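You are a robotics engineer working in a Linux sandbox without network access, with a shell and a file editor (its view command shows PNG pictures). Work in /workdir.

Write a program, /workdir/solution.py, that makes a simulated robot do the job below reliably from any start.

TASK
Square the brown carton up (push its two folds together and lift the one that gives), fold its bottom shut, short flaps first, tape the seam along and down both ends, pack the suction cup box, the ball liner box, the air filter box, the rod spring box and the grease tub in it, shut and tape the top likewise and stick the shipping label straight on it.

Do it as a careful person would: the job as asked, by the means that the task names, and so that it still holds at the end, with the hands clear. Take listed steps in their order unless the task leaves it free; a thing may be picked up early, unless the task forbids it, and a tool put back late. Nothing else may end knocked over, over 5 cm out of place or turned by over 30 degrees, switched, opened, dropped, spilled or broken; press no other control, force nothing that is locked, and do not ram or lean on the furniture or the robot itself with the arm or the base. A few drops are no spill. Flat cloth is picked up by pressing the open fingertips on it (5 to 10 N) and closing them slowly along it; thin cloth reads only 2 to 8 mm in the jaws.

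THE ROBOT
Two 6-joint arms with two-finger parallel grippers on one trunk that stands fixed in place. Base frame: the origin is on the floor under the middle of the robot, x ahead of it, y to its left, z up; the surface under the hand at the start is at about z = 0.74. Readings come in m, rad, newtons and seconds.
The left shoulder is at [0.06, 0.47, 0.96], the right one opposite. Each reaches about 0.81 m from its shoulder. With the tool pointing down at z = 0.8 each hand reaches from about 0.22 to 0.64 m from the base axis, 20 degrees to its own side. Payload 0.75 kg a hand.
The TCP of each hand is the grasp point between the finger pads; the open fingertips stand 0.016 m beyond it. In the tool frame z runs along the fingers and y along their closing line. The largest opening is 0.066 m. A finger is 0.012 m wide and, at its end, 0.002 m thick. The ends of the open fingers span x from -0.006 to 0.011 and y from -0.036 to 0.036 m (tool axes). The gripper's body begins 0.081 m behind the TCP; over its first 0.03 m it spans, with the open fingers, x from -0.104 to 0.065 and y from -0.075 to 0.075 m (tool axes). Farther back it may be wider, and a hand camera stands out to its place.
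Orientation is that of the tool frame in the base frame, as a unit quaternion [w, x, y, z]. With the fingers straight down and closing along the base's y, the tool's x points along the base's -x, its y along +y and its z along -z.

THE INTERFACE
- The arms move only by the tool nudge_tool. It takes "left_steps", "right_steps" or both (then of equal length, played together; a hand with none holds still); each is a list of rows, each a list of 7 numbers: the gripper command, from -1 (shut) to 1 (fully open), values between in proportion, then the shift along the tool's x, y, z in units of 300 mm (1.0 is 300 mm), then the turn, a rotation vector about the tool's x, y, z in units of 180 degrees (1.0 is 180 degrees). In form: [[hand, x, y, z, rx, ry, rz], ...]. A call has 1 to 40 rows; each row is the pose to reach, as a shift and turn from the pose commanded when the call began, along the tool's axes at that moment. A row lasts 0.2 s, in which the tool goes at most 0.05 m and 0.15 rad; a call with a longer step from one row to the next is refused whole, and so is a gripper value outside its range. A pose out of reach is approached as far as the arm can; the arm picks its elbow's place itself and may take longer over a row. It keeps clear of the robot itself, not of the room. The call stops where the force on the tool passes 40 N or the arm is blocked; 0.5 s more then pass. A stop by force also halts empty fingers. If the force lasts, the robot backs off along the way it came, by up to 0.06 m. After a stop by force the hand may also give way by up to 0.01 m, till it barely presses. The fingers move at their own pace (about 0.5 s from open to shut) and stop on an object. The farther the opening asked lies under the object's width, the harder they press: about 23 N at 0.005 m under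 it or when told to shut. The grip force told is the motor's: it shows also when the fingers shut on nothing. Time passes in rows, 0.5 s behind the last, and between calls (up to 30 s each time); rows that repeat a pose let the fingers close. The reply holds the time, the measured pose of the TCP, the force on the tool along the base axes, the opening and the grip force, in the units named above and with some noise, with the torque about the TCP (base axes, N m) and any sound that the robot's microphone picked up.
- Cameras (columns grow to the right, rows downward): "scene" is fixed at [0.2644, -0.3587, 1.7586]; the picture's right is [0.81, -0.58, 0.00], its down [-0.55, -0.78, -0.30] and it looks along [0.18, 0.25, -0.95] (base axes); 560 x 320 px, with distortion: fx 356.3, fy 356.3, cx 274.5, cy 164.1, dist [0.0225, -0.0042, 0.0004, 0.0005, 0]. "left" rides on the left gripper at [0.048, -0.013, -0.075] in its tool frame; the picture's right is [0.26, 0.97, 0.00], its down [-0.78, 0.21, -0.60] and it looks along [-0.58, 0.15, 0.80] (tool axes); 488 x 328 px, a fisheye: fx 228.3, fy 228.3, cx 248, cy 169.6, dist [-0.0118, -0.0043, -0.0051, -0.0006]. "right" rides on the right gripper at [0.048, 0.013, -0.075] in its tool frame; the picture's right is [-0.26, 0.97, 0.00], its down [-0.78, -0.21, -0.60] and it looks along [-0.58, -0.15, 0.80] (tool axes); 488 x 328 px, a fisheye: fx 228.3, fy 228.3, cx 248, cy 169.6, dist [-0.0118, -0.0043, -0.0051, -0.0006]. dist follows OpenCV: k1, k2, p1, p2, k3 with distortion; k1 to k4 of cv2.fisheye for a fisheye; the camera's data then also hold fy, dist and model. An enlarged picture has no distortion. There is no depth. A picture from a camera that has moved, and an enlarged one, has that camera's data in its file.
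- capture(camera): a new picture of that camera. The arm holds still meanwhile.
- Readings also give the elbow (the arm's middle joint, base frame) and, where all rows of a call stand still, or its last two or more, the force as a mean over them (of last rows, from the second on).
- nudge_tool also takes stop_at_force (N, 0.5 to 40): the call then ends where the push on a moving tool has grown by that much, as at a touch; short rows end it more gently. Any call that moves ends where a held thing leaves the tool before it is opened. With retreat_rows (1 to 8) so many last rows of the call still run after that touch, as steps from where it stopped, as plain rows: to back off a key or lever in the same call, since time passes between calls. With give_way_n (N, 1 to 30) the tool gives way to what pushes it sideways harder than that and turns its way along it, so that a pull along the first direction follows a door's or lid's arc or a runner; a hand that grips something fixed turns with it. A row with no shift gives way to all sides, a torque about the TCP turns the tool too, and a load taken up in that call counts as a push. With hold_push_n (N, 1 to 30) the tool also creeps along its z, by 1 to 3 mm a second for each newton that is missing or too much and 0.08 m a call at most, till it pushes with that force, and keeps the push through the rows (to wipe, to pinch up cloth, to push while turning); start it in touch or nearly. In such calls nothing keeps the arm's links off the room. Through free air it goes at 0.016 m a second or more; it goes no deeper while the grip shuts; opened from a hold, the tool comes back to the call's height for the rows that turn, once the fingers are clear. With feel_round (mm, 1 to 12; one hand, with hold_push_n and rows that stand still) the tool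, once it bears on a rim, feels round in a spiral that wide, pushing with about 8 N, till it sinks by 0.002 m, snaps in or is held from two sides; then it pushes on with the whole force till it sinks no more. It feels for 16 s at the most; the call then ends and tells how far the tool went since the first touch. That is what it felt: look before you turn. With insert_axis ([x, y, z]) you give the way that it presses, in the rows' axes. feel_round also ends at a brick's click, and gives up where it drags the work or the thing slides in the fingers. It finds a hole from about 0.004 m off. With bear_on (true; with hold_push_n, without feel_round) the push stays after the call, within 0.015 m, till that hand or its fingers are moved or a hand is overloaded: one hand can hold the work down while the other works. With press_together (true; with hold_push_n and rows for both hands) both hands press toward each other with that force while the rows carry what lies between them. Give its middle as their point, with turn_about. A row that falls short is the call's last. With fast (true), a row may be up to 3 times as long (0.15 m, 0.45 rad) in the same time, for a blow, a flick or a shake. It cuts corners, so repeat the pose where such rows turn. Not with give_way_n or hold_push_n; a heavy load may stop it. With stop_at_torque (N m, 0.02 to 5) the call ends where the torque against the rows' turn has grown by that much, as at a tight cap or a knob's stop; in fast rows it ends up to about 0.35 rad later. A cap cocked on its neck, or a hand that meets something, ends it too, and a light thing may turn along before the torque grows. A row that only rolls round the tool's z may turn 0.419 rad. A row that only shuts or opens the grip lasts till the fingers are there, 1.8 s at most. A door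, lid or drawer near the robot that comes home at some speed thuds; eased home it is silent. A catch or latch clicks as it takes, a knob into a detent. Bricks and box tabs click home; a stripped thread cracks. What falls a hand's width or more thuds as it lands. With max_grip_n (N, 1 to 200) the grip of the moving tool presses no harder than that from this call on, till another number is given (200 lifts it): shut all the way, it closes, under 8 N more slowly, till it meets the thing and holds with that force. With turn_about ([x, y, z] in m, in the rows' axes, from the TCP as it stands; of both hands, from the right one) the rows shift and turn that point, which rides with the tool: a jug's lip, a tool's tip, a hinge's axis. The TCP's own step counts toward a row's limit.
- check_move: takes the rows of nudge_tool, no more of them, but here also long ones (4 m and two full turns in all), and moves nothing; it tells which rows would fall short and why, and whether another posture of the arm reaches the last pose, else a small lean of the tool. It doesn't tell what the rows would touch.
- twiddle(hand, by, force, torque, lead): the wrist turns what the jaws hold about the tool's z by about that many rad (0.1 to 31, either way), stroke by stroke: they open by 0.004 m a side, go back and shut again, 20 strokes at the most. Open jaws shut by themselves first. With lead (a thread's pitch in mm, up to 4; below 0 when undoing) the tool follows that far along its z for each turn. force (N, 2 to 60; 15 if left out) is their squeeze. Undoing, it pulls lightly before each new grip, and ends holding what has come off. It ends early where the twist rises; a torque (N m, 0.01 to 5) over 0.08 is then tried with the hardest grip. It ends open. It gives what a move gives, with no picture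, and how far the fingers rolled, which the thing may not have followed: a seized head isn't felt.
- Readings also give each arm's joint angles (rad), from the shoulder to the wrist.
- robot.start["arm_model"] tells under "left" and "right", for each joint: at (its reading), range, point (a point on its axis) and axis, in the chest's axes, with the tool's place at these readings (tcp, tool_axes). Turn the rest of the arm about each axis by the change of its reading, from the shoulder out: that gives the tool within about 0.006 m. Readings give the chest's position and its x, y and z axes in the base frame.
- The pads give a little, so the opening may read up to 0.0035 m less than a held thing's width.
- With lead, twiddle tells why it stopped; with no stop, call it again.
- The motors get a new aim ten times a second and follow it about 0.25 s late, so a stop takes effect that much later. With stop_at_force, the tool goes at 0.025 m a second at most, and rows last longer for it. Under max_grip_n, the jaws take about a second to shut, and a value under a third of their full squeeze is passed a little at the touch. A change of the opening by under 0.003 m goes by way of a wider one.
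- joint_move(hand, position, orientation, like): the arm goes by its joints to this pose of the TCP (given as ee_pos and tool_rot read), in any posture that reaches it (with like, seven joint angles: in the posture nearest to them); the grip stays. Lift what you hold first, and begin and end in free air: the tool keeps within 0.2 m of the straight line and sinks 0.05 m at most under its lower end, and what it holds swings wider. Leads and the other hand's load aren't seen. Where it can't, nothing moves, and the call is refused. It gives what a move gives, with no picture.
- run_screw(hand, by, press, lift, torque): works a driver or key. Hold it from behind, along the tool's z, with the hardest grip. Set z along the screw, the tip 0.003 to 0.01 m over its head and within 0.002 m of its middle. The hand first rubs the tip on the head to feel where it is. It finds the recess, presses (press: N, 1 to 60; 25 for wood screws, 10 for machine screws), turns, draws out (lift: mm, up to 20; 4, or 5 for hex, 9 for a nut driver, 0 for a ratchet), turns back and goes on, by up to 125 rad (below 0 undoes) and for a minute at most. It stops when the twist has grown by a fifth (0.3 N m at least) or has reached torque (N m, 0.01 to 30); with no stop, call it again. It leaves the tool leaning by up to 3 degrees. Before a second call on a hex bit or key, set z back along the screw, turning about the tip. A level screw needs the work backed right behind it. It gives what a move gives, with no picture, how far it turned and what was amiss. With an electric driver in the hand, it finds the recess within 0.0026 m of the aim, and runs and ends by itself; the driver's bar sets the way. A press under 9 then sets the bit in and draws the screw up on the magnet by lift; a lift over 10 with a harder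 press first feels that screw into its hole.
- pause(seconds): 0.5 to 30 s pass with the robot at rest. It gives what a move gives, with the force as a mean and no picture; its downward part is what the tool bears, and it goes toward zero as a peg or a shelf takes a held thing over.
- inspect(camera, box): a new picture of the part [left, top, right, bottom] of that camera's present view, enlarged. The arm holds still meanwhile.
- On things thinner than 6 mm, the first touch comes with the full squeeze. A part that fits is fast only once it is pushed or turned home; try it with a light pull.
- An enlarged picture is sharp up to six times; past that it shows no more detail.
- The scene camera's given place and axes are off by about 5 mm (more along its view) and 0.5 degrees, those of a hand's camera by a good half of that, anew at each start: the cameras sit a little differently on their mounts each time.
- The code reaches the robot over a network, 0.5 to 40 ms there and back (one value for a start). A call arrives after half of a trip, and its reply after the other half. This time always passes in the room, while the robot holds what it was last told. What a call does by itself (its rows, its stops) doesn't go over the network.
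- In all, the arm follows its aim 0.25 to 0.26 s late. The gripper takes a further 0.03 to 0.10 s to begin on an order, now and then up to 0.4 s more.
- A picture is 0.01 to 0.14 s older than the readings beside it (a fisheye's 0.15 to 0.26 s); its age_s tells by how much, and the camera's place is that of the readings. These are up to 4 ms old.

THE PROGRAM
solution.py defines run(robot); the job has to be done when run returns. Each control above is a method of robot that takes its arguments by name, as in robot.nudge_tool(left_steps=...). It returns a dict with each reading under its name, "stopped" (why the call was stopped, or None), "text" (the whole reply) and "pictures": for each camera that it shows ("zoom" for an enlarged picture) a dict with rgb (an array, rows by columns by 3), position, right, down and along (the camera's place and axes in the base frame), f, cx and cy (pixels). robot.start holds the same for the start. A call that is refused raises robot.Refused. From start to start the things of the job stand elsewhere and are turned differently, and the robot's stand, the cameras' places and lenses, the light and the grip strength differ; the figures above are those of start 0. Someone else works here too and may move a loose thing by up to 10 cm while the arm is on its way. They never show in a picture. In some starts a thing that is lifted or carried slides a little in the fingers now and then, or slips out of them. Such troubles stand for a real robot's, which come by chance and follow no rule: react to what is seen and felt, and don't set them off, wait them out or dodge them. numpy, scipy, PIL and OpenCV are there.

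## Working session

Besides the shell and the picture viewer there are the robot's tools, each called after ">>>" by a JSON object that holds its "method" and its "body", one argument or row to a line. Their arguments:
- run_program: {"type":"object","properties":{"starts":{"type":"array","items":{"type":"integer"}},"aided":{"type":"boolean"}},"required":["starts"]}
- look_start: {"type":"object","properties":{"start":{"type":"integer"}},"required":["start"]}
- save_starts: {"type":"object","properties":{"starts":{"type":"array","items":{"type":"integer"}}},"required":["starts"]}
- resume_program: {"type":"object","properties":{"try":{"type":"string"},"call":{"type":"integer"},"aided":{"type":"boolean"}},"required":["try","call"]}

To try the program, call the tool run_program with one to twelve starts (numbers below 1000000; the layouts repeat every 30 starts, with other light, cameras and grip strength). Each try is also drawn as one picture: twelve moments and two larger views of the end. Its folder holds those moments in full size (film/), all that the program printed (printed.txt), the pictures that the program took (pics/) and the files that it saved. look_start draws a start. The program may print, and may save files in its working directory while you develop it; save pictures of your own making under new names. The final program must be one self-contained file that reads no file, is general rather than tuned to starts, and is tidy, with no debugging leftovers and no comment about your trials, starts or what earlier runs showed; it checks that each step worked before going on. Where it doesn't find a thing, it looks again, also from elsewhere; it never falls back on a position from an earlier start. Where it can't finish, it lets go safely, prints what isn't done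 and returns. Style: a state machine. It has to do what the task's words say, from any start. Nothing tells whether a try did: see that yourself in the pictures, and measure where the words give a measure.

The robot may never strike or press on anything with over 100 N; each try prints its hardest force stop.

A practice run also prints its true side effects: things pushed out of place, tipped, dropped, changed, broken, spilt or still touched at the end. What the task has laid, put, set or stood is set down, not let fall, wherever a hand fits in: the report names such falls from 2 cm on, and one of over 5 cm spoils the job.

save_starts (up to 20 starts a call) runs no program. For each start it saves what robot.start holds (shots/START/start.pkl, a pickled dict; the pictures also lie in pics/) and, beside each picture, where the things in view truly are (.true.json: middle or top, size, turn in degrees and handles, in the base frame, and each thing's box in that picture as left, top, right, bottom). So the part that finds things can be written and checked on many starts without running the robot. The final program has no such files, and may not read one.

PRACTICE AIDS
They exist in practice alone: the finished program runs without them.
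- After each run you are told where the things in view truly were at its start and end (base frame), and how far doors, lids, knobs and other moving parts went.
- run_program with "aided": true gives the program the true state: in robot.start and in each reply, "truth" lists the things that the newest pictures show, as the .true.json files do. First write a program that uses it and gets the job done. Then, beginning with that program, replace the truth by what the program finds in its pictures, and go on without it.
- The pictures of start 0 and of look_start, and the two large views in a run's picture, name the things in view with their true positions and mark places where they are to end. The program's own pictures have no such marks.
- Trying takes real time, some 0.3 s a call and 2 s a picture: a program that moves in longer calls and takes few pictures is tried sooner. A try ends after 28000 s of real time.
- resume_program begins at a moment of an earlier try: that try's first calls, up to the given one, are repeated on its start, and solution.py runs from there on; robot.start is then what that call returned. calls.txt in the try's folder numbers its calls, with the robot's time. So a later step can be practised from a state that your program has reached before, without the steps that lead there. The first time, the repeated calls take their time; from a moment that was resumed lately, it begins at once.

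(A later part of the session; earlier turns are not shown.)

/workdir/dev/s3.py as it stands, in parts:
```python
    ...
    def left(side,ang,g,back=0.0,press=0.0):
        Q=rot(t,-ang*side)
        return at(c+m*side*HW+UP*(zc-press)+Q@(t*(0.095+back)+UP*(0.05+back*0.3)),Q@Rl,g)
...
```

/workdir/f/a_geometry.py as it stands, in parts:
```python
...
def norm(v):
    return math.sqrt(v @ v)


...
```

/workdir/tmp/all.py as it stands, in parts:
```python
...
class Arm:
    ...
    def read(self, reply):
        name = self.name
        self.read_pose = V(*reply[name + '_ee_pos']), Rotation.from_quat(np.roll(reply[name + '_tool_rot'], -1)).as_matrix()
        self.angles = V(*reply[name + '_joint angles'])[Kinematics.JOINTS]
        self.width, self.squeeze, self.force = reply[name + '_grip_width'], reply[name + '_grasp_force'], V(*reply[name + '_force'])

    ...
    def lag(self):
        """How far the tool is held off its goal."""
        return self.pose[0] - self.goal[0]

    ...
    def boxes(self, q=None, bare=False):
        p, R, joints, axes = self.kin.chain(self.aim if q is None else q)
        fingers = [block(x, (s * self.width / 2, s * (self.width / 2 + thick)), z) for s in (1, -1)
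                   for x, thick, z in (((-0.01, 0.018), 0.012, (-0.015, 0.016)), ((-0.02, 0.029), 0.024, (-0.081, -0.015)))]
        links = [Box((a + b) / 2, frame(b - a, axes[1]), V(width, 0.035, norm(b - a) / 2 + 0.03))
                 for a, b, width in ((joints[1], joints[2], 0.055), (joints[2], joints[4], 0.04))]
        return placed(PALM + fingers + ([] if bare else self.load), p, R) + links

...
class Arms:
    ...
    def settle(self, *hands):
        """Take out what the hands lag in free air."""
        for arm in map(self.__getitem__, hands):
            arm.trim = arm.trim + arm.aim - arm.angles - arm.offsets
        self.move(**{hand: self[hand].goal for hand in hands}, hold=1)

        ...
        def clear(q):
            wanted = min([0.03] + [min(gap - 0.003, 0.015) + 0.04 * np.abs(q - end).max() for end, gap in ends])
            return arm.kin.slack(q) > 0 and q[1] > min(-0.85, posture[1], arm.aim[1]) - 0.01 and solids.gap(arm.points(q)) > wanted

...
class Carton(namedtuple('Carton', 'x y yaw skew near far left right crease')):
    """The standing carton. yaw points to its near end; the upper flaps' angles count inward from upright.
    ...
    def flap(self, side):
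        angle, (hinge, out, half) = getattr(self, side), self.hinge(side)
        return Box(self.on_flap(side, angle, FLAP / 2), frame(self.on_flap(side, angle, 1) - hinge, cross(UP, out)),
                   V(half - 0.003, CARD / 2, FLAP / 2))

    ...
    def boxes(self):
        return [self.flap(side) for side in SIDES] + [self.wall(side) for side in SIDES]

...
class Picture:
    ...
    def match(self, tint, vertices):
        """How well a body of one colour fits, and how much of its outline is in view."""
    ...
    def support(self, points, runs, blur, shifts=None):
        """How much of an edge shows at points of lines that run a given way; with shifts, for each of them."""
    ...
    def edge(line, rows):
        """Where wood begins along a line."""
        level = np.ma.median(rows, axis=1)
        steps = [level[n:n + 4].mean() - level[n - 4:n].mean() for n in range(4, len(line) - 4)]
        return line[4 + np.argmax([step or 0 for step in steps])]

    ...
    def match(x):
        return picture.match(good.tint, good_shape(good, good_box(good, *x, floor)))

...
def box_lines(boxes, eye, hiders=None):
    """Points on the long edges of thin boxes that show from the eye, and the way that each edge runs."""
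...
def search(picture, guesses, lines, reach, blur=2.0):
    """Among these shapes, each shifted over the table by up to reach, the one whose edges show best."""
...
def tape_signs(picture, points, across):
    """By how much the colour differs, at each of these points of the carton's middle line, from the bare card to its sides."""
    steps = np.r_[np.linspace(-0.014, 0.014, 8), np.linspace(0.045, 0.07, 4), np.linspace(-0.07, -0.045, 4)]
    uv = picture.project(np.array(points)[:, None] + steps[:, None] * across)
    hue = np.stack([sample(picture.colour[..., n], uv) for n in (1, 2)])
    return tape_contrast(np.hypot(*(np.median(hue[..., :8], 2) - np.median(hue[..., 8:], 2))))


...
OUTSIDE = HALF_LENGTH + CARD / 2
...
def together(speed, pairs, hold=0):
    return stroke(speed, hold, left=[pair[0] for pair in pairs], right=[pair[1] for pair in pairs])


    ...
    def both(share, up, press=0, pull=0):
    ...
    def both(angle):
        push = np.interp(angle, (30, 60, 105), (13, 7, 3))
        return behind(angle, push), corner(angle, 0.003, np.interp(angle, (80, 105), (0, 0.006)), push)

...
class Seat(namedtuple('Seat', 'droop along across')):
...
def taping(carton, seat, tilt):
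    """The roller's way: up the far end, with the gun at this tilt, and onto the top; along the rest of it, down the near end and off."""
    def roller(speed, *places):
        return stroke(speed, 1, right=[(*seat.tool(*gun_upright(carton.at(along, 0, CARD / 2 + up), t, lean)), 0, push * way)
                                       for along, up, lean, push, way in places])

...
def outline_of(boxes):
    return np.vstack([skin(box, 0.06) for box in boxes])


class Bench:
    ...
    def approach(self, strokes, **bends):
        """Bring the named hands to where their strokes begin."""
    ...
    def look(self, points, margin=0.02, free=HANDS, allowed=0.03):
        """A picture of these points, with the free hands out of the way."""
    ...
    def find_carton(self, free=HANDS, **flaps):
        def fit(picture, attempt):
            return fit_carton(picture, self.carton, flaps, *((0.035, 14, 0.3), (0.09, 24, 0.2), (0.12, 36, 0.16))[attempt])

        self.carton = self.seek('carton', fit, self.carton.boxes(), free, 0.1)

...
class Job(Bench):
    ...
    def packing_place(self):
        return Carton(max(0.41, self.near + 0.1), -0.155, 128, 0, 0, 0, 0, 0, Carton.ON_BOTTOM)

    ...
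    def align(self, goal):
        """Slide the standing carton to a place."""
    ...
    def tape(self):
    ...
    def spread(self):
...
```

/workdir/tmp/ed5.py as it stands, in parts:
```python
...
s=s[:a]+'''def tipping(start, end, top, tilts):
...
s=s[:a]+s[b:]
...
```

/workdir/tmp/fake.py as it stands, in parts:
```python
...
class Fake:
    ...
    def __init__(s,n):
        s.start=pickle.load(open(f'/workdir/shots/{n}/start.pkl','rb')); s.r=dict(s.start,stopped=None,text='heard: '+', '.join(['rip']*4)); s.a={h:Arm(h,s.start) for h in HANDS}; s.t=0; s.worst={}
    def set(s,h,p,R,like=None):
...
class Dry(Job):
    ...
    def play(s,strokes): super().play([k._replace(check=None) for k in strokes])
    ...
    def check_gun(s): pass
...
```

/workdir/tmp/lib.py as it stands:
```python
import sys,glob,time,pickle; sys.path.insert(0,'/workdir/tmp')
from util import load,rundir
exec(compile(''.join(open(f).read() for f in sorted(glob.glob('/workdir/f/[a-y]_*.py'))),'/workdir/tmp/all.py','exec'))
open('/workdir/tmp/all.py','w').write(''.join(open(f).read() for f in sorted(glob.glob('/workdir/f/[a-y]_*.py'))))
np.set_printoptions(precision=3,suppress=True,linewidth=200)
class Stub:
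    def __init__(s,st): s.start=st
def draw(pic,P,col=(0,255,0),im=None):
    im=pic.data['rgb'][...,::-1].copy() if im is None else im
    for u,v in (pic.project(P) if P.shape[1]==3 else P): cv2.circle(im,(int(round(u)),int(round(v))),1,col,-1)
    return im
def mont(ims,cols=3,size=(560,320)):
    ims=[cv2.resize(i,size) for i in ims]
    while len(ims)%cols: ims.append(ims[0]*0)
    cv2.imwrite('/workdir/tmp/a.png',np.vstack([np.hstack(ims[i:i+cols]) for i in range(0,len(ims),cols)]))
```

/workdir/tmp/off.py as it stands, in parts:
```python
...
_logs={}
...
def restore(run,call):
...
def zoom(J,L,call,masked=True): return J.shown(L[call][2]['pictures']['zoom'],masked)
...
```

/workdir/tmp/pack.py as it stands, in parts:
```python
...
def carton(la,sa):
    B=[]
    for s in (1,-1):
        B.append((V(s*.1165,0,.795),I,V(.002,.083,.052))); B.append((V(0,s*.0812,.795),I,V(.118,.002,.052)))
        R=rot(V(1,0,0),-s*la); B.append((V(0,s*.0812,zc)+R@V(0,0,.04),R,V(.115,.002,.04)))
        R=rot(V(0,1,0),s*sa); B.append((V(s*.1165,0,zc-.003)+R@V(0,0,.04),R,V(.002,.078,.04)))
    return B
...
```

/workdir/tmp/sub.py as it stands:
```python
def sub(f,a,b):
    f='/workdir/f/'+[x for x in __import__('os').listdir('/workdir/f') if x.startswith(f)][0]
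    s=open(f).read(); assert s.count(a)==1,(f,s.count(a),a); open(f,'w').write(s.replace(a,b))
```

```bash
cd /workdir; for s in 45 49 32 33; do echo "# $s"; awk '/^== .* tape /{c++} c==1' runs/079_start$s/out.txt | sed -n '2p;6,11p' | cut -c1-150; done; python3 - <<'EOF'
import glob,re
for d in sorted(glob.glob('/workdir/runs/07[389]_start*')):
    L=open(d+'/out.txt').read().split('\n')
    for i,l in enumerate(L):
        if re.match(r'== \d+ tape ',l):
            blk=[x for x in L[i+1:i+14] if ' m R ' in x or ' m L ' in x]
            k=[n for n,x in enumerate(blk) if ' m L ' in x]
            if not k or k[0]<5: continue
            blk=blk[k[0]-4:k[0]]
            f=lambda x:re.search(r'lag\(([^)]*)\)',x).group(1)+' '+''.join(w[0] for w in x.split() if w in('rip','snap'))
            e=re.search(r'ERR \(.*?\)',L[i+1])
            print(d[-11:].lstrip('/'),e and e.group(0),' | '.join(f(x).ljust(16) for x in blk))
EOF
```

```text
# 45
  242 SEE carton (392 -155) yaw 146 skew -2 flaps [90. 90. 90. 90.] ERR (1 -3) -0.4 true lb90 lw88 fb89 bb90 bw92 rb90 lt-0 ft4 q 0.50 cpu 0.6
  245 m R (520 -222 1155) lag(1 1 -3) F(-1 0 -3) w22 >> GUN(532 -243 1125)-42/88
  246 m R (554 -248 1047) lag(-0 -1 -3) F(-8 -2 -7) w22 >> GUN(559 -264 1012)-104/88
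  247 m R (527 -226 1046) lag(-2 5 -5) F(12 -0 -4) w22 >> GUN(535 -244 1011)-64/87
  248 m R (511 -214 1098) lag(-3 5 -7) F(7 -1 -6) w22 rip rip rip >> GUN(522 -234 1066)-48/87
  249 m R (488 -205 1112) lag(5 -6 -1) F(6 2 1) w22 rip >> GUN(500 -228 1081)-42/88
  250 m R (424 -160 1113) lag(4 -3 2) F(5 2 3) w23 >> GUN(439 -186 1086)-45/85
# 49
  263 SEE carton (396 -149) yaw 145 skew -1 flaps [90. 90. 90. 90.] ERR (4 1) -1.6 true lb90 lw88 fb89 bb90 bw92 rb90 lt-0 q 0.54 cpu 0.6
  266 m R (523 -217 1152) lag(-1 1 -4) F(-6 -3 -8) w22 >> GUN(532 -243 1124)-45/88
  267 m R (560 -246 1045) lag(2 -4 -4) F(-8 -2 -6) w22 >> GUN(563 -267 1012)-116/88
  268 m R (531 -221 1045) lag(-2 4 -4) F(9 -3 -4) w22 >> GUN(538 -244 1013)-63/87
  269 m R (516 -210 1095) lag(-1 5 -9) F(6 -2 -9) w22 rip rip rip >> GUN(525 -235 1065)-49/87
  270 m R (491 -199 1113) lag(4 -6 2) F(6 3 3) w22 rip >> GUN(502 -225 1084)-41/88
  271 m R (428 -155 1113) lag(3 -5 3) F(5 3 6) w22 >> GUN(440 -184 1086)-48/86
# 32
  248 SEE carton (408 -155) yaw 145 skew -2 flaps [90. 90. 90. 90.] ERR (6 1) 0.7 true lb90 lw88 fb89 bb90 bw92 rb90 lt-0 q 0.48 cpu 0.6
  251 m R (538 -224 1154) lag(3 0 -4) F(-3 0 -6) w22 >> GUN(547 -256 1110)-38/89
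  252 m R (570 -252 1051) lag(1 -4 -0) F(-6 -2 -5) w22 >> GUN(569 -278 1000)-120/89
  253 m R (543 -225 1049) lag(-2 6 -2) F(11 -0 -3) w22 >> GUN(547 -252 999)-40/90
  254 m R (525 -212 1100) lag(-5 8 -6) F(4 -3 -8) w23 >> GUN(534 -241 1054)-29/91
  255 m R (506 -211 1106) lag(7 -13 -6) F(8 1 -1) w22 >> GUN(517 -243 1061)-31/92
  256 m R (452 -174 1114) lag(14 -19 2) F(7 -0 2) w27 rip >> GUN(475 -217 1079)-43/78
# 33
  316 SEE carton (397 -155) yaw 145 skew -1 flaps [90. 90. 90. 90.] ERR (0 0) -1.1 true lb90 lw88 fb90 bb90 bw92 rb90 lt-0 q 0.50 cpu 0.5
  319 m R (524 -224 1157) lag(1 0 -3) F(-6 -2 -9) w22 >> GUN(540 -252 1126)-46/87
  320 m R (557 -249 1054) lag(-0 -1 1) F(-9 -2 -7) w22 >> GUN(566 -272 1017)-121/88
  321 m R (533 -228 1053) lag(-0 4 -0) F(10 -1 -4) w22 rip >> GUN(544 -252 1017)-72/87
  322 m R (513 -213 1111) lag(-5 8 3) F(4 -2 -5) w22 rip rip rip >> GUN(527 -239 1077)-46/88
  323 m R (490 -203 1116) lag(4 -4 1) F(7 2 2) w22 >> GUN(506 -231 1084)-44/88
  324 m R (428 -158 1117) lag(3 -3 3) F(4 3 2) w22 rip rip >> GUN(445 -187 1086)-43/88
073_start29 None -1 7 -0          | -3 8 -3 rrr      | 7 -6 2 r         | 4 -1 10 rrr     
073_start29 None -2 6 -3 r        | -5 11 0 rrr      | 3 -2 2           | 4 -3 1 rr       
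073_start47 None -2 6 0 r         | -7 11 3 rrr      | 3 -4 4           | 3 -4 4 rr       
073_start47 None -1 8 2 r         | -5 11 1 rr       | 2 -2 2           | 4 -3 1 rrr      
073_start47 None -8 14 -0 r       | -14 23 -1        | -0 -3 -6         | 3 -6 -5         
078_start38 None -1 4 1 r         | -6 9 4 rrr       | 3 -3 3           | 3 -3 4 rrr      
078_start38 None -2 7 -2 r        | -4 10 2 rr       | 5 -6 -3 r        | 4 -4 4 r        
079_start32 ERR (6 1) -2 6 -2          | -5 8 -6          | 7 -13 -6         | 14 -19 2 r      
079_start32 ERR (6 1) -2 9 -0          | -5 11 2 rrr      | 4 -4 4 r         | 3 -2 2 r        
079_start33 ERR (0 0) -0 4 -0 r        | -5 8 3 rrr       | 4 -4 1           | 3 -3 3 rr       
079_start33 ERR (-3 1) 2 5 -5 r         | -2 11 -0 rrr     | 5 -4 -1          | 6 -3 -1 rrr     
079_start34 ERR (-2 -2) -4 7 -2          | -8 10 3 rrrr     | 2 -6 5           | 1 -3 4 r        
079_start42 ERR (-2 2) -3 8 -4          | -5 8 -5 rrr      | 2 -3 6 r         | 3 -3 5 rrr      
079_start42 ERR (-1 1) -4 10 -2 r       | -7 14 1 rrr      | 3 -2 1           | 5 -2 2 rr       
079_start44 ERR (1 -1) -2 5 0           | -4 6 -4 rrr      | 1 -3 7 r         | 3 -3 7 rrr      
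079_start44 ERR (-1 -1) -2 5 -2 r        | -5 8 -0 rrr      | 3 -6 0           | 4 -5 1 rrr      
079_start45 ERR (1 -3) -2 5 -5          | -3 5 -7 rrr      | 5 -6 -1 r        | 4 -3 2          
079_start45 ERR (4 -5) -3 8 -4 r        | -6 12 -0 rrr     | 2 -1 0           | 3 -2 1 rr       
079_start49 ERR (4 1) -2 4 -4          | -1 5 -9 rrr      | 4 -6 2 r         | 3 -5 3          
079_start49 ERR (6 -1) -2 6 -6          | -3 8 -8 rrr      | 6 -5 -3 r        | 3 -4 2 r        
079_start49 ERR (3 0) -3 3 -1 r        | -6 9 -0 rr       | 1 -5 0           | 2 -5 0 rr       
079_start52 ERR (4 4) -2 7 -6          | -4 9 -8 rrr      | 2 -2 3 r         | 2 -2 2 rrr      
079_start52 ERR (6 2) -5 11 -6 r       | -7 13 -5 rrr     | -1 -0 -0         | 1 -1 -0 rrr     
079_start55 ERR (7 -0) -6 13 -3         | -7 12 -1 rrr     | -2 0 4 r         | 1 -1 4 rr       
079_start55 ERR (5 -1) -7 13 -2 r       | -10 16 0 r       | -0 -2 1 r        | 1 -2 1 rrr      
079_start55 ERR (4 -1) -6 12 -4         | -10 17 0 r       | 0 -1 1 r         | 2 -3 1 rrr      
079_start55 ERR (4 -1) -6 11 -8 r       | -6 11 -10 rr     | 2 -3 1 r         | 4 -4 1 rrr      
079_start69 ERR (-5 1) -0 4 -2          | -1 6 -2 rrr      | 3 -3 3 r         | 4 -2 3 rr       
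079_start69 ERR (-6 1) -3 6 -5 r        | -8 11 0 rrr      | 1 -3 1           | 2 -2 1 rr       
079_start87 ERR (-1 4) -2 6 -2 r        | -6 10 1 rrr      | 3 -4 2           | 3 -3 2 rrr      
079_start87 ERR (-2 2) -5 10 -3 r       | -8 14 -2 rr      | 0 -1 -2          | 2 -3 -2 rrr     
```

```bash
cd /workdir; grep -n "^def good_key" -A14 f/*.py; grep -n "^def pulling" -A16 f/e_moves.py; grep -n "heard" f/*.py; cat > tmp/o6.py <<'EOF'
import sys,re; sys.path.insert(0,'/workdir/tmp')
from off import *
cv2.setNumThreads(1)
part=int(sys.argv[1]); runs=sorted(glob.glob('/workdir/runs/07[89]_start*'))[part::2]
for d in runs:
    T=open(d+'/out.txt').read().split('\n'); out=[]
    for i,l in enumerate(T):
        m=re.match(r'  (\d+) SEE carton \((\S+) (\S+)\) yaw (\S+) skew (\S+) flaps \[(.*?)\]',l)
        if not m: continue
        prev=[x for x in T[:i] if x.startswith('==')][-1].split(); st=prev[2]
        if st not in('fold_short','spread','gather') or int(m.group(1))-int(prev[1])<5: continue
        if any(' SEE carton' in x for x in T[i+1:i+3] if not x.startswith('==')) and not T[i+1].startswith('=='): continue
        k=int(m.group(1)); fl=[float(a) for a in m.group(6).split()]
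        try: J,L=restore(d.split('/')[-1],k); P=zoom(J,L,k)
        except Exception as e: continue
        c=Carton(float(m.group(2))/1e3,float(m.group(3))/1e3,float(m.group(4)),float(m.group(5)),*fl,J.carton.crease if J.carton else .922)
        rng={'fold_short':dict(near=(0,76),far=(0,76)),'spread':dict(left=(-76,0),right=(-76,0)),'gather':dict(left=(-70,0),right=(-70,0))}[st]
        for side,(lo,hi) in rng.items():
            A=np.arange(lo,hi+1,2.0); S=[]
            for a in A:
                o=c._replace(**{side:a}); pts,runs_=box_lines([o.flap(side)],P.eye,o.boxes()); s=P.support(pts,runs_,0.9) if len(pts) else np.zeros(0)
                S.append(((s-0.05).sum(),s.sum()/(len(s)+10),s.sum()/(len(s)+25)))
            b=A[np.argmax(S,0)]
            if np.ptp(b)>6: out.append(f'{st[:6]}.{side} {b}')
    print(d[-11:],out,flush=True)
    import off; off._logs.clear()
EOF
cd tmp; (timeout 100 python3 o6.py 0 > a.txt 2>&1 & timeout 100 python3 o6.py 1 > b.txt 2>&1; wait); cat a.txt b.txt
```

```text
f/e_moves.py:359:def good_key(box, grasp):
f/e_moves.py-360-    """The hand round the upper part of a good, closing across its width."""
f/e_moves.py-361-    R = box.axes @ rotz(grasp.turn) @ rot(AHEAD, grasp.roll) @ rot(LEFT, grasp.lean) @ np.diag([-1., 1., -1.])
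f/e_moves.py-362-    return box.centre + UP * (box.half[2] - 0.002 - 0.008 * (1 - cosd(grasp.lean))), R
f/e_moves.py-363-
f/e_moves.py-364-
f/e_moves.py-365-def nudging(hand, box, R, way):
f/e_moves.py-366-    """Shut fingers, held with these axes, come down behind a good and push it along the table."""
f/e_moves.py-367-    def key(ahead, up):
f/e_moves.py-368-        return tip_at(box.centre * FLAT + unit(way) * (ahead - side) + UP * (TABLE + up), R, 0)
f/e_moves.py-369-
f/e_moves.py-370-    side = 1 / (abs(unit(way) @ box.axes) / box.half).max() + 0.003
f/e_moves.py-371-    return [stroke(0.08, 1, **{hand: [key(-0.014, up) for up in (0.08, 0.045, 0.01)]}), stroke(0.04, 1, **{hand: key(norm(way), 0.01)}),
f/e_moves.py-372-            stroke(0.08, **{hand: [key(norm(way) - 0.014, up) for up in (0.012, 0.08)]})]
f/e_moves.py-373-
171:def pulling(carton, goal):
172-    """The right hand pinches the right long flap and slides the carton by it."""
173-    def pinch(share, reach, opening):
174-        place = mix(carton, goal, share)
175-        return tip_at(place.on_flap('right', carton.right, reach), leaning(place.across, carton.right, place.along), opening)
176-
177-    return [stroke(0.08, right=[pinch(0, 0.12, 0.05), pinch(0, 0.046, 0.05)]), on_flap(stroke(0.1, 4, right=pinch(0, 0.046, 0)), 'right'),
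178-            stroke(0.07, 2, right=[pinch(share, 0.048, 0) for share in np.linspace(0, 1, 7)]),
179-            stroke(0.1, 2, right=pinch(1, 0.048, 0.04)), stroke(0.1, right=pinch(1, 0.125, 0.04))]
180-
181-
182-def flap_pinch(carton, side, angle, opening, back=0.0, press=0.0):
183-    """The left hand at the near end of a long flap."""
184-    hinge, out, _ = carton.hinge(side)
185-    turn = rot(cross(out, UP), angle)
186-    return tip_at(hinge - UP * press + turn @ (carton.along * (0.089 + back) + UP * (0.05 + 0.3 * back * cosd(angle))),
187-                  turn @ leaning(carton.along, 66, carton.along), opening)
f/b_arms.py:196:        self.shoulders, self.heard = (self.left.kin.shoulder, self.right.kin.shoulder), []
f/b_arms.py:210:        self.heard += [sound for line in lines if line.startswith('heard: ') for sound in line[7:].split(', ')]
f/z_dev.py:72:        print(f'  {s.robot.n} {what}', ' | '.join(f'{h[0].upper()} {mm(s[h].tip)} lag{mm(s[h].lag)} F{mm(s[h].force / 1000)} w{s[h].width * 1000:.0f}' for h in hands), *s.heard[n:], s.robot.changes())
f/z_dev.py:74:        n = len(s.heard)
f/z_dev.py:81:        n = len(s.heard)
f/z_dev.py:132:        print('  ROLL', ''.join(w[0] for w in s.arms.heard)); s.arms.heard.clear(); super().put_gun_back()
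078_start35 []
078_start37 []
078_start45 []
078_start52 []
078_start57 []
078_start73 []
079_start32 []
079_start34 []
079_start42 []
079_start45 []
079_start52 []
079_start69 []
078_start36 []
078_start38 []
078_start48 []
078_start55 []
078_start70 []
078_start77 []
079_start33 []
079_start37 ['fold_s.near [12. 68. 68.]', 'fold_s.near [12. 72. 72.]', 'fold_s.near [10. 72. 72.]', 'fold_s.near [ 8. 74. 74.]']
079_start44 []
079_start49 []
079_start55 ['spread.left [-56. -76. -76.]']
079_start87 []
```

```bash
cd /workdir/tmp; cat > o7.py <<'EOF'
from sub import sub
sub('d_',"return (picture.support(points, runs, 0.9) - 0.05).sum() if len(points) else 0","return picture.support(points, runs, 0.9).sum() / (len(points) + 15) if len(points) else 0")
sub('f_',"if arm.lag[2] > 0.006:\n            self.spoilt","if arm.lag[2] > 0.011:\n            self.spoilt")
sub('e_',"""def keys_of(""","""def inside(part):
    \"\"\"The same stroke, after which neither hand may be held up by a flap's edge.\"\"\"
    return part._replace(check=(lambda arms: max(arms.left.lag[2], arms.right.lag[2]) < 0.014, 'a finger came down on a flap'))


def keys_of(""")
sub('e_',"""    return [together(0.08, [both(start, 0.125, 0.01), both(start, 0.1, 0.022), both(start, gap=0.022)]),
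""","""    return [inside(together(0.08, [both(start, 0.125, 0.018), both(start, 0.1, 0.03), both(start, gap=0.033)])),
""")
sub('e_',"""def taping(carton, seat, tilt):
    \"\"\"The roller's way: up the far end, with the gun at this tilt, and onto the top; along the rest of it, down the near end and off.\"\"\"
""","""def taping(carton, seat, tilt, press=2.5):
    \"\"\"The roller's way in three parts: up the far end, with the gun at this tilt, and onto the top; along the rest of the top;
    against the near end, with this force, down it and off.\"\"\"
""")
sub('e_',"""(OUTSIDE + 0.038, -0.005, steep, 0, t)),
             roller(0.03, (wall - 0.018, -0.005, steep, 2, -t)), roller(0.012, (wall - 0.018, low - 0.002, steep, 2, -t)),
""","""(OUTSIDE + 0.038, -0.005, steep, 0, t))],
            [roller(0.03, (wall - 0.018, -0.005, steep, press, -t)), roller(0.012, (wall - 0.018, low - 0.002, steep, press, -t)),
""")
sub('g_',"""        far, near = taping(carton, self.seat, way[0])
        self.approach(far + near, right=1)
        self.arms.settle('right')
        self.play(far)
""","""        far, along, near = taping(carton, self.seat, way[0])
        self.approach(far + along + near, right=1)
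        self.arms.settle('right')
        self.arms.heard.clear()
        self.play(far)
""")
sub('g_',"""        self.play(near)
        self.check_gun()
""","""        self.play(along)
        for press in (2.5, 5, 7.5):
            near, rips = taping(carton, self.seat, way[0], press)[2], self.arms.heard.count('rip')
            self.play(near[:1])
            if self.arms.heard.count('rip') > rips:
                break
        self.tape_whole = 'snap' not in self.arms.heard
        self.play(near[1:])
        self.check_gun()
""")
sub('g_',"""    def tape(self):
""","""    def tape(self):
        \"\"\"The roll rips while tape is being laid, so the roller presses on the near end till that is heard.\"\"\"
""")
sub('g_',"""        if (tape_signs(self.look(outline_of(carton.boxes()[:4]), allowed=0), seam, carton.across) < 0.03).sum() > 2:
""","""        signs = tape_signs(self.look(outline_of(carton.boxes()[:4]), allowed=0), seam, carton.across)
        if not self.tape_whole or (signs < 0.03).sum() > 2:
""")
sub('g_',"self.gun_grip, self.label_grip = 23.0, None","self.gun_grip, self.label_grip, self.tape_whole = 23.0, None, False")
sub('g_',"""    def spread(self):
        self.find_carton()
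""","""    def spread(self):
        self.find_carton()
        if norm(self.carton.centre - self.packing_place().centre) > 0.04 and min(self.carton.left, self.carton.right) > -20:
            self.align(self.packing_place())
""")
EOF
python3 o7.py; sed -i "s/text='heard: '+', '.join(\['rip'\]\*4)/text='heard: rip'/" fake.py; grep -n "heard" fake.py | cut -c1-200; (python3 fake.py 2 24 > a.txt 2>&1 & python3 fake.py 4 25 > b.txt 2>&1; wait); cat a.txt b.txt
```

```text
12:        s.start=pickle.load(open(f'/workdir/shots/{n}/start.pkl','rb')); s.r=dict(s.start,stopped=None,text='heard: rip'); s.a={h:Arm(h,s.start) for h in HANDS}; s.t=0; s.worst={}
--- 2 The carton is packed, taped and labelled.
   t 1198 teal:l0/0 slide[-3  0]0 way(0, 55) way(0, 55) teal:l0/0 green:l0/0 blue:l0/12 red:l0/0 yellow:l-15/0 way(0, 55) way(0, 55) lab(0, -1, -1) | cpu {'show_fingers': 3, 'make_room': 18, 'pack': 10} 49
    square_up.goods.l=-9
--- 24 make_room: there is no place to open the carton
Not done: the job stopped at "make_room", at the carton's bottom with 0 goods packed.
   t 154  | cpu {'make_room': 5} 8
--- 4 The carton is packed, taped and labelled.
   t 1227 teal:l0/0 red:l-15/0 yellow:r-30/0 slide[0 6]0 way(0, 55) way(0, 55) teal:l0/0 green:l15/0 blue:l0/0 red:l0/0 way(0, 55) way(0, 55) lab(0, -1, -1) | cpu {'show_fingers': 3, 'make_room': 20, 'tape': 3, 'pack': 8} 50
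    stand_up.gun.r=-5
--- 25 The carton is packed, taped and labelled.
   t 1222 blue:l0/0 yellow:r30/0 slide[-4  0]0 way(0, 55) way(0, 55) teal:l0/0 green:l-15/0 blue:l0/0 red:l0/0 way(0, 55) way(0, 55) lab(0, -1, -1) | cpu {'show_fingers': 3, 'make_room': 7, 'tape': 4, 'pack': 11} 41
    square_up.goods.l=-3
```

```bash
cd /workdir; cat f/f_bench.py | sed -n '1,140p;173,290p;317,364p;390,420p'
```

```text
# ---------------------------------------------------------------- the bench: what is where, and how to look and to get about

PARKS = {'left': [(0.33, 0.36, 1.05), (0.25, 0.62, 1.02), (0.47, 0.7, 0.98)],
         'right': [(0.33, -0.46, 1.08), (0.2, -0.47, 1.08), (0.17, -0.3, 1.05), (0.06, -0.27, 1.05), (0.06, -0.16, 1.05)]}


def outline_of(boxes):
    return np.vstack([skin(box, 0.06) for box in boxes])


class Bench:
    def __init__(self, robot):
        self.arms = Arms(robot)
        self.camera = np.eye(3), np.zeros(3)
        self.view = Picture(robot.start['pictures']['scene'], *self.camera)
        self.near, self.left, self.room = fit_room(self.shown(robot.start['pictures']['scene']))
        self.goods, self.gun, self.label, self.tube, self.carton = {}, None, None, None, None
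        self.in_hand, self.doubted, self.spoilt, self.chance = None, None, set(), np.random.default_rng(1)
        self.extra = [block((0.25, 0.75), (-0.66, 0.3), (TABLE, 0.82))]

    # ---- getting about

    def obstacles(self, but=None):
        boxes = self.room + self.extra + [box for good, box in self.goods.items() if good != but]
        if self.gun and but != 'gun':
            boxes += placed(GUN_BOXES, *self.gun)
        if self.label:
            boxes += placed([FEEDER], *self.label[:2]) + [self.label] * (but != 'label')
        if self.tube:
            boxes += self.tube.boxes()
        return boxes + (self.carton.bulk() if self.carton else [])

    def posture(self, hand, keys, bend=0):
        """The best posture from which the hand can follow the keys, with the wrist bent a given way if told, and its ease."""
        arm, found = self.arms[hand], []
        for q in arm.kin.postures(*keys[0][:2]):
            if q[4] * bend >= 0 and (way := arm.follow(keys, q)):
                ease = min(map(arm.kin.ease, way))
                found.append((ease + 0.1 * (q[4] > 0), q, ease))
        return max(found, key=lambda item: item[0])[1:] if found else (None, -1)

    def reaches(self, strokes, bend=0, ease=0.0):
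        return all(self.posture(hand, keys, bend)[1] > ease for hand in HANDS if (keys := keys_of(strokes, hand)))

    def first_in_reach(self, variants, bend=0):
        for strokes in variants:
            if self.reaches(strokes, bend):
                break
        return strokes

    def room_for(self, hand, strokes, obstacles, bend):
        """How freely a hand can do its part of the strokes; below zero where it cannot."""
        arm, keys = self.arms[hand], keys_of(strokes, hand)
        q, ease = self.posture(hand, keys, bend)
        if q is None:
            return -1
        return min(ease / 10, *(Solids(obstacles).gap(arm.points(q, keys[0][2])) for q in arm.follow(keys, q)))

    def go(self, hand, posture):
        arm = self.arms[hand]
        for q in self.arms.route(hand, posture, self.obstacles()):
            gently = arm.load and q[4] * arm.aim[4] > 0 and min(abs(q[4]), abs(arm.aim[4])) > 0.15
            (self.arms.glide if gently else self.arms.swing)(hand, q)

    def approach(self, strokes, **bends):
        """Bring the named hands to where their strokes begin."""
        postures = {hand: self.posture(hand, keys_of(strokes, hand), bend)[0] for hand, bend in bends.items()}
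        for hand, posture in postures.items():
            if posture is None:
                raise Trouble(f'the work is out of the {hand} hand\'s reach')
        for hand, posture in postures.items():
            other = OTHER[hand]
            if other in bends and Solids(self.arms[other].boxes()).gap(self.arms[hand].points(posture)) < 0.02:
                self.go(other, self.parks(other)[0])
            self.go(hand, posture)

    def play(self, strokes):
        for part in strokes:
            try:
                self.arms.move(part.speed, 0.5, part.hold, **part.ways)
            except Trouble:
                if not part.may_stop:
                    raise
            if part.check and not part.check[0](self.arms):
                raise Trouble(part.check[1])

    def perform(self, strokes, **bends):
        self.approach(strokes, **bends)
        self.play(strokes)

    def parks(self, hand):
        """Postures that keep an arm out of the way, the handiest first."""
        arm, found = self.arms[hand], []
        for place in np.array(PARKS[hand]):
            back = (arm.kin.shoulder - place) * FLAT
            q = max(arm.kin.postures(place, leaning(back, 10, back)), key=lambda q: q[4])
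            if not found or Solids(self.room).gap(arm.points(q)) > 0.025:
                found.append(q)
        return found

    def touch(self, hand, key):
        """Lower the hand through a key till the table stops it; the height of its lowest point there."""
        arm = self.arms[hand]
        self.arms.move(**{hand: raised(key, 0.018)}, hold=1)
        free, weight = arm.lag[2], arm.force[2]
        for depth in np.arange(0.001, 0.03, 0.004):
            height = arm.tip[2]
            self.arms.move(0.03, hold=1, **{hand: raised(key, -depth)})
            if (arm.lag[2] - free > 0.006 and height - arm.tip[2] < 0.0012) or arm.force[2] - weight > 11:
                return hand_points(*arm.pose, arm.width)[:, 2].min() + 0.0005
        raise Trouble('the table is not where it was thought to be')

    # ---- looking

    def shown(self, data, masked=True):
        return Picture(data, *self.camera, [box for hand in HANDS if masked for box in self.arms[hand].boxes()])

    def enlarged(self, points, margin):
        """What the scene camera shows round these points."""
        uv, shape = self.view.project(points), V(1.75, 1)
        half = (np.ptp(uv, axis=0) / 2 + margin * self.view.focal / norm(points.mean(0) - self.view.eye)) / shape
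        half = min(max(half.max(), 27), (self.view.size / shape).min() / 2) * shape
        middle = np.clip((uv.min(0) + uv.max(0)) / 2, half, self.view.size - half)
        box = np.r_[middle - half, middle + half].round().astype(int).tolist()
        return self.arms.robot.inspect(camera='scene', box=box)['pictures']['zoom']

    def hidden(self, hand, points, posture=None):
        return Solids(self.arms[hand].boxes(posture)).hide(points, self.view.eye, 0.01).mean()

    def look(self, points, margin=0.02, free=HANDS, allowed=0.03):
        """A picture of these points, with the free hands out of the way."""
        for hand in free:
            if (now := self.hidden(hand, points)) > allowed:
                share, n = min((max(self.hidden(hand, points, q), allowed), n) for n, q in enumerate(self.parks(hand)))
                if share < now:
                    self.go(hand, self.parks(hand)[n])
        return self.shown(self.enlarged(points, margin))

        self.label = self.seek('label', lambda picture, _: fit_label(picture), [self.label or WORK_AREA], by_hand=True)

    def find_flat(self):
        def fit(picture, attempt):
            if self.tube and not attempt:
                return fit_flat(picture, self.tube.middle, 0.03, self.tube.yaw + np.arange(-8, 9, 2))
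            return fit_flat(picture, V(0.43, self.left - 0.45, 0), 0.16, range(-135, -44, 2))

        self.tube = self.seek('flat carton', fit, self.tube.boxes() if self.tube else [WORK_AREA])

    def find_tube(self):
        self.tube = self.seek('opened carton', lambda picture, _: fit_tube(picture, self.tube), self.tube.boxes(), allowed=0.1)

    def find_carton(self, free=HANDS, **flaps):
        def fit(picture, attempt):
            return fit_carton(picture, self.carton, flaps, *((0.035, 14, 0.3), (0.09, 24, 0.2), (0.12, 36, 0.16))[attempt])

        self.carton = self.seek('carton', fit, self.carton.boxes(), free, 0.1)

    def view_from(self, hand):
        data = self.arms.robot.capture(camera=hand)['pictures'][hand]
        (p0, R0), (p1, R1) = self.arms[hand].read_pose, self.arms[hand].pose
        return Picture(data, R1 @ R0.T, p1 + R1 @ R0.T @ (data['position'] - p0) - data['position'])

    def correction(self, name, place, shift):
        """What to add to a thing's place, when a hand's camera shows it shifted by so much (None: not at all).

        A big shift means that it has been moved, unless the scene camera has found it in the same place twice.
        """
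        confirmed = self.doubted is not None and norm(self.doubted - place) < 0.008
        self.doubted = None
        if shift is not None and norm(shift) < (0.03 if confirmed else 0.02):
            return shift * 0.65
        if not confirmed:
            self.doubted = place
            raise Trouble(f'the {name} has been moved')
        return np.zeros(3)

    # ---- learning the errors of the camera and of the joints

    def showing_postures(self, hand, count=9):
        """Varied postures in which the scene camera sees both fingertips, in a short order."""
        arm, solids = self.arms[hand], Solids(self.obstacles())
        found, sideways = [], (-0.16, 0.18) if hand == 'left' else (-0.46, 0.04)
        for _ in range(4000):
            point = self.chance.uniform((0.3, sideways[0], 0.815), (0.6, sideways[1], 1.02))
            toward = heading(bearing(arm.kin.shoulder - point) + self.chance.uniform(-130, 130))
            p, R = tip_at(point, leaning(toward, self.chance.uniform(25, 95), toward) @ rotz(self.chance.uniform(-180, 180)))
            uv, sight = self.view.project(point), unit(self.view.eye - point) @ R
            ground = point + (point - self.view.eye) * (point[2] - TABLE) / (self.view.eye - point)[2]
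            if (uv < 30).any() or (uv > self.view.size - 30).any() or abs(sight[1]) > 0.6 or sight[2] > 0.2 or \
                    ground[0] < self.near + 0.04:
                continue
            q = min(arm.kin.postures(p, R), key=lambda q: abs(q[3]), default=None)
            if q is None or arm.kin.ease(q) < 0.1 or solids.gap(arm.points(q)) < 0.03:
                continue
            tips = point + np.array([V(0, s * 0.034, -z) for s in (1, -1) for z in (0, 0.02)]) @ R.T
            if not Solids(placed(PALM, p, R) + arm.boxes(q)[-2:]).hide(tips, self.view.eye, 0.012).any():
                found.append(q)
            if len(found) == 4 * count:
                break
        chosen, order = found[:1], [arm.aim]
        for _ in range(min(count, len(found)) - 1):
            chosen.append(max(found, key=lambda q: min(norm((q - other) * V(3, 3, 3, 1, 1, 0.3)) for other in chosen)))
        while chosen:
            chosen.sort(key=lambda q: -np.abs(q - order[-1]).max())
            order.append(chosen.pop())
        return order[1:]

    def touching_keys(self, hand):
        """Two free spots on the table, far apart, that the hand reaches."""
        kin, found = self.arms[hand].kin, []
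        solids = Solids([box for box in self.obstacles() if box is not self.room[1]])
        for x, y in itertools.product(np.arange(self.near + 0.05, 0.68, 0.02), self.left - np.arange(0.03, 0.75, 0.02)):
            toward = (kin.shoulder - V(x, y, 0)) * FLAT
            if 0.3 < norm(toward) < 0.68 and (room := solids.gap(V(x, y, TABLE + 0.005)[None])) > 0.03:
                key = tip_at(V(x, y, TABLE), leaning(toward, np.interp(norm(toward), (0.5, 0.68), (5, 40)), toward), 0)
                found.append((min(room, 0.06), key))
        found = [key for _, key in sorted(found, key=lambda item: -item[0])[:150]
                 if solids.gap(hand_points(*key)) > 0.022 and self.posture(hand, [raised(key, 0.1), raised(key, -0.02)], 1)[1] > 0.05]
        return found[:1] + sorted(found[1:], key=lambda key: -norm(key[0] - found[0][0]))[:1]

    def learn(self, shots, touches, reach):
        """Fit the errors to the fingertips in these pictures and to the touches; how well that fits."""
        sights = []
        for hand, angles, width, picture in shots:
            picture.place(*self.camera)
            pose = self.arms[hand].kin.pose(angles + self.arms[hand].offsets)
            sights.append((hand, angles, picture, find_fingers(picture, *pose, width, reach)))
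        if reach < 0.005 and min(sum(len(sight[3]) for sight in sights if sight[0] == hand) for hand in HANDS) < 8:
            raise Trouble('too few fingertips were seen')
        errors, misfit = solve_errors(self.arms, sights, touches)
        self.camera = rmat(errors[:3]), errors[3:6]
        self.view.place(*self.camera)
        for hand, offsets in zip(HANDS, errors[6:].reshape(2, 6)):
            arm = self.arms[hand]
            arm.aim, arm.offsets = arm.aim + offsets - arm.offsets, offsets
        return misfit

    # ---- handling the goods

    def grasps(self, hand, good, box, solids, options):
        """The options by which the hand can take a good from above, the best first, with their merits."""
        arm, found, lies_there = self.arms[hand], [], box is self.goods.get(good)
        for grasp in options:
            if lies_there and (hand, good, grasp) in self.spoilt:
                continue
            key = good_key(box, grasp)
            low, high = (max(arm.kin.postures(*raised(key, up)), key=lambda q: q[4], default=None) for up in (0, 0.07))
            if low is None or high is None or min(low[4], high[4]) < 0 or np.abs(low - high).max() > 0.9:
                continue
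            if (ease := min(arm.kin.ease(low), arm.kin.ease(high))) > 0 and min(low[2], high[2]) > (0.5 if lies_there else 0.62):
                gap = min(solids.gap(arm.points(q, opening_for(good, grasp))) for q in (low, (low + high) / 2, high))
                if gap > 0.003:
                    askew = abs(grasp.roll) + abs(wrap(grasp.turn, 90)) * (good != TUB)
                    found.append((50 * min(gap, 0.012) + ease - abs(grasp.lean) / 100 - askew / 30, grasp))
        return sorted(found, reverse=True)

    def put(self, hand, good, key, height, opening):
        """Carry a good to a height over a key, set it down there and leave it."""
        self.approach([stroke(0, **{hand: [raised(key, height), key]})], **{hand: 1})
        self.check_held(hand, good)
        self.arms.move(**{hand: raised(key, min(height, 0.09))}, hold=1)
        self.arms.settle(hand)
        self.play([stroke(0.08, **{hand: raised(key, 0.02)}), stroke(0.03, 1, **{hand: key})])
        self.check_held(hand, good)
        if self.arms[hand].lag[2] > 0.015:
            raise Trouble(f'the {good.name} has come down on something')
        self.arms.grip(hand, opening, 3)
        self.arms[hand].load, self.in_hand = [], None
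        self.arms.move(0.1, **{hand: raised(key, height)})

    def free_spots(self, good, solids):
        """Places on the table with room for a good, the roomiest first."""
        spots = [(min(solids.gap(V(x, y, TABLE + 0.02)[None]), x - self.near + 0.014, 0.07), x, y)
                 for x in np.arange(self.near + 0.038, 0.68, 0.02) for y in self.left - np.arange(0.045, 0.72, 0.022)]
        return [(room, x, y) for room, x, y in sorted(spots, reverse=True) if room > good.size[0] / 2000 + 0.018]

    def plan_shift(self, good, hands, taken, merit):
        """A hand, a grasp and the best free place to move a good to, clear of the boxes that are taken; or None."""
        box, things = self.goods[good], self.obstacles(but=good)
        solids = Solids(things)
        spots = self.free_spots(good, Solids([thing for thing in things if thing is not self.room[1]] + taken))
        ways = sorted(((value, hand, grasp) for hand in hands
                       for value, grasp in self.grasps(hand, good, box, solids, any_grasp(good))), reverse=True)
        tried, found = set(), {}
        for _, hand, grasp in ways:
            if (hand, grasp.lean) in tried or found or len(tried) > 8:
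                continue
            tried.add((hand, grasp.lean))
            for room, x, y in spots:
                reach = [norm((self.arms[name].kin.shoulder - V(x, y, 0)) * FLAT) for name in (hand, 'right')]
                if reach[0] > 0.6 + 0.19 * sind(abs(grasp.lean)) or len(found) > 5 or (hands == ['left'] and reach[1] > 0.67):
                    continue
                for yaw in range(0, 360, 30):
                    goal = good_box(good, x, y, yaw)
                    if (way := self.grasps(hand, good, goal, solids, [grasp])) and (value := merit(good, goal)) is not None:
                        found.setdefault((x, y), []).append((min(value, way[0][0]) + 10 * room, (hand, grasp, goal)))
        return max(sum(found.values(), []), key=lambda item: item[0])[1] if found else None

    def free_up(self, good):
        """Push a good that is hemmed in or far off to where it is easier to take; whether there was a way."""
        box, things = self.goods[good], self.obstacles(but=good)
        solids, around = Solids(things), Solids([thing for thing in things if thing is not self.room[1]])

        def takes(way):
        self.set_down(hand, good, grasp, goal)


def opening_for(good, grasp):
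    return OPEN if grasp.turn % 90 else min(OPEN, good.size[1] / 1000 + 0.02)


def turns_of(good):
    return range(0, 360, 30 if good == TUB else 90 if good.size[0] == good.size[1] else 180)


def packing_grasps(good):
    return [Grasp(turn, good.slot[3], 0) for turn in turns_of(good)]


def relay_grasps(good):
    return [Grasp(turn, lean, roll) for turn in turns_of(good) for lean in (0, 15, -15, 30, -30, -42)
            for roll in ((0,) if good == TUB else (0, 12, -12))]


def any_grasp(good):
    """Also grasps that are askew, where the closing fingers have to turn a narrow box into line."""
    askew = [(0, roll) for roll in ((0,) if good == TUB else (0, 12, -12, 22, -22))]
    if good.size[1] < 45:
        askew += [(20, 14), (20, -14), (-20, 14), (-20, -14), (30, 0), (-30, 0)]
    return [Grasp(turn + twist, lean, roll) for turn in turns_of(good) for lean in (0, 15, -15, 30, -30, -44, -52) for twist, roll in askew]
```

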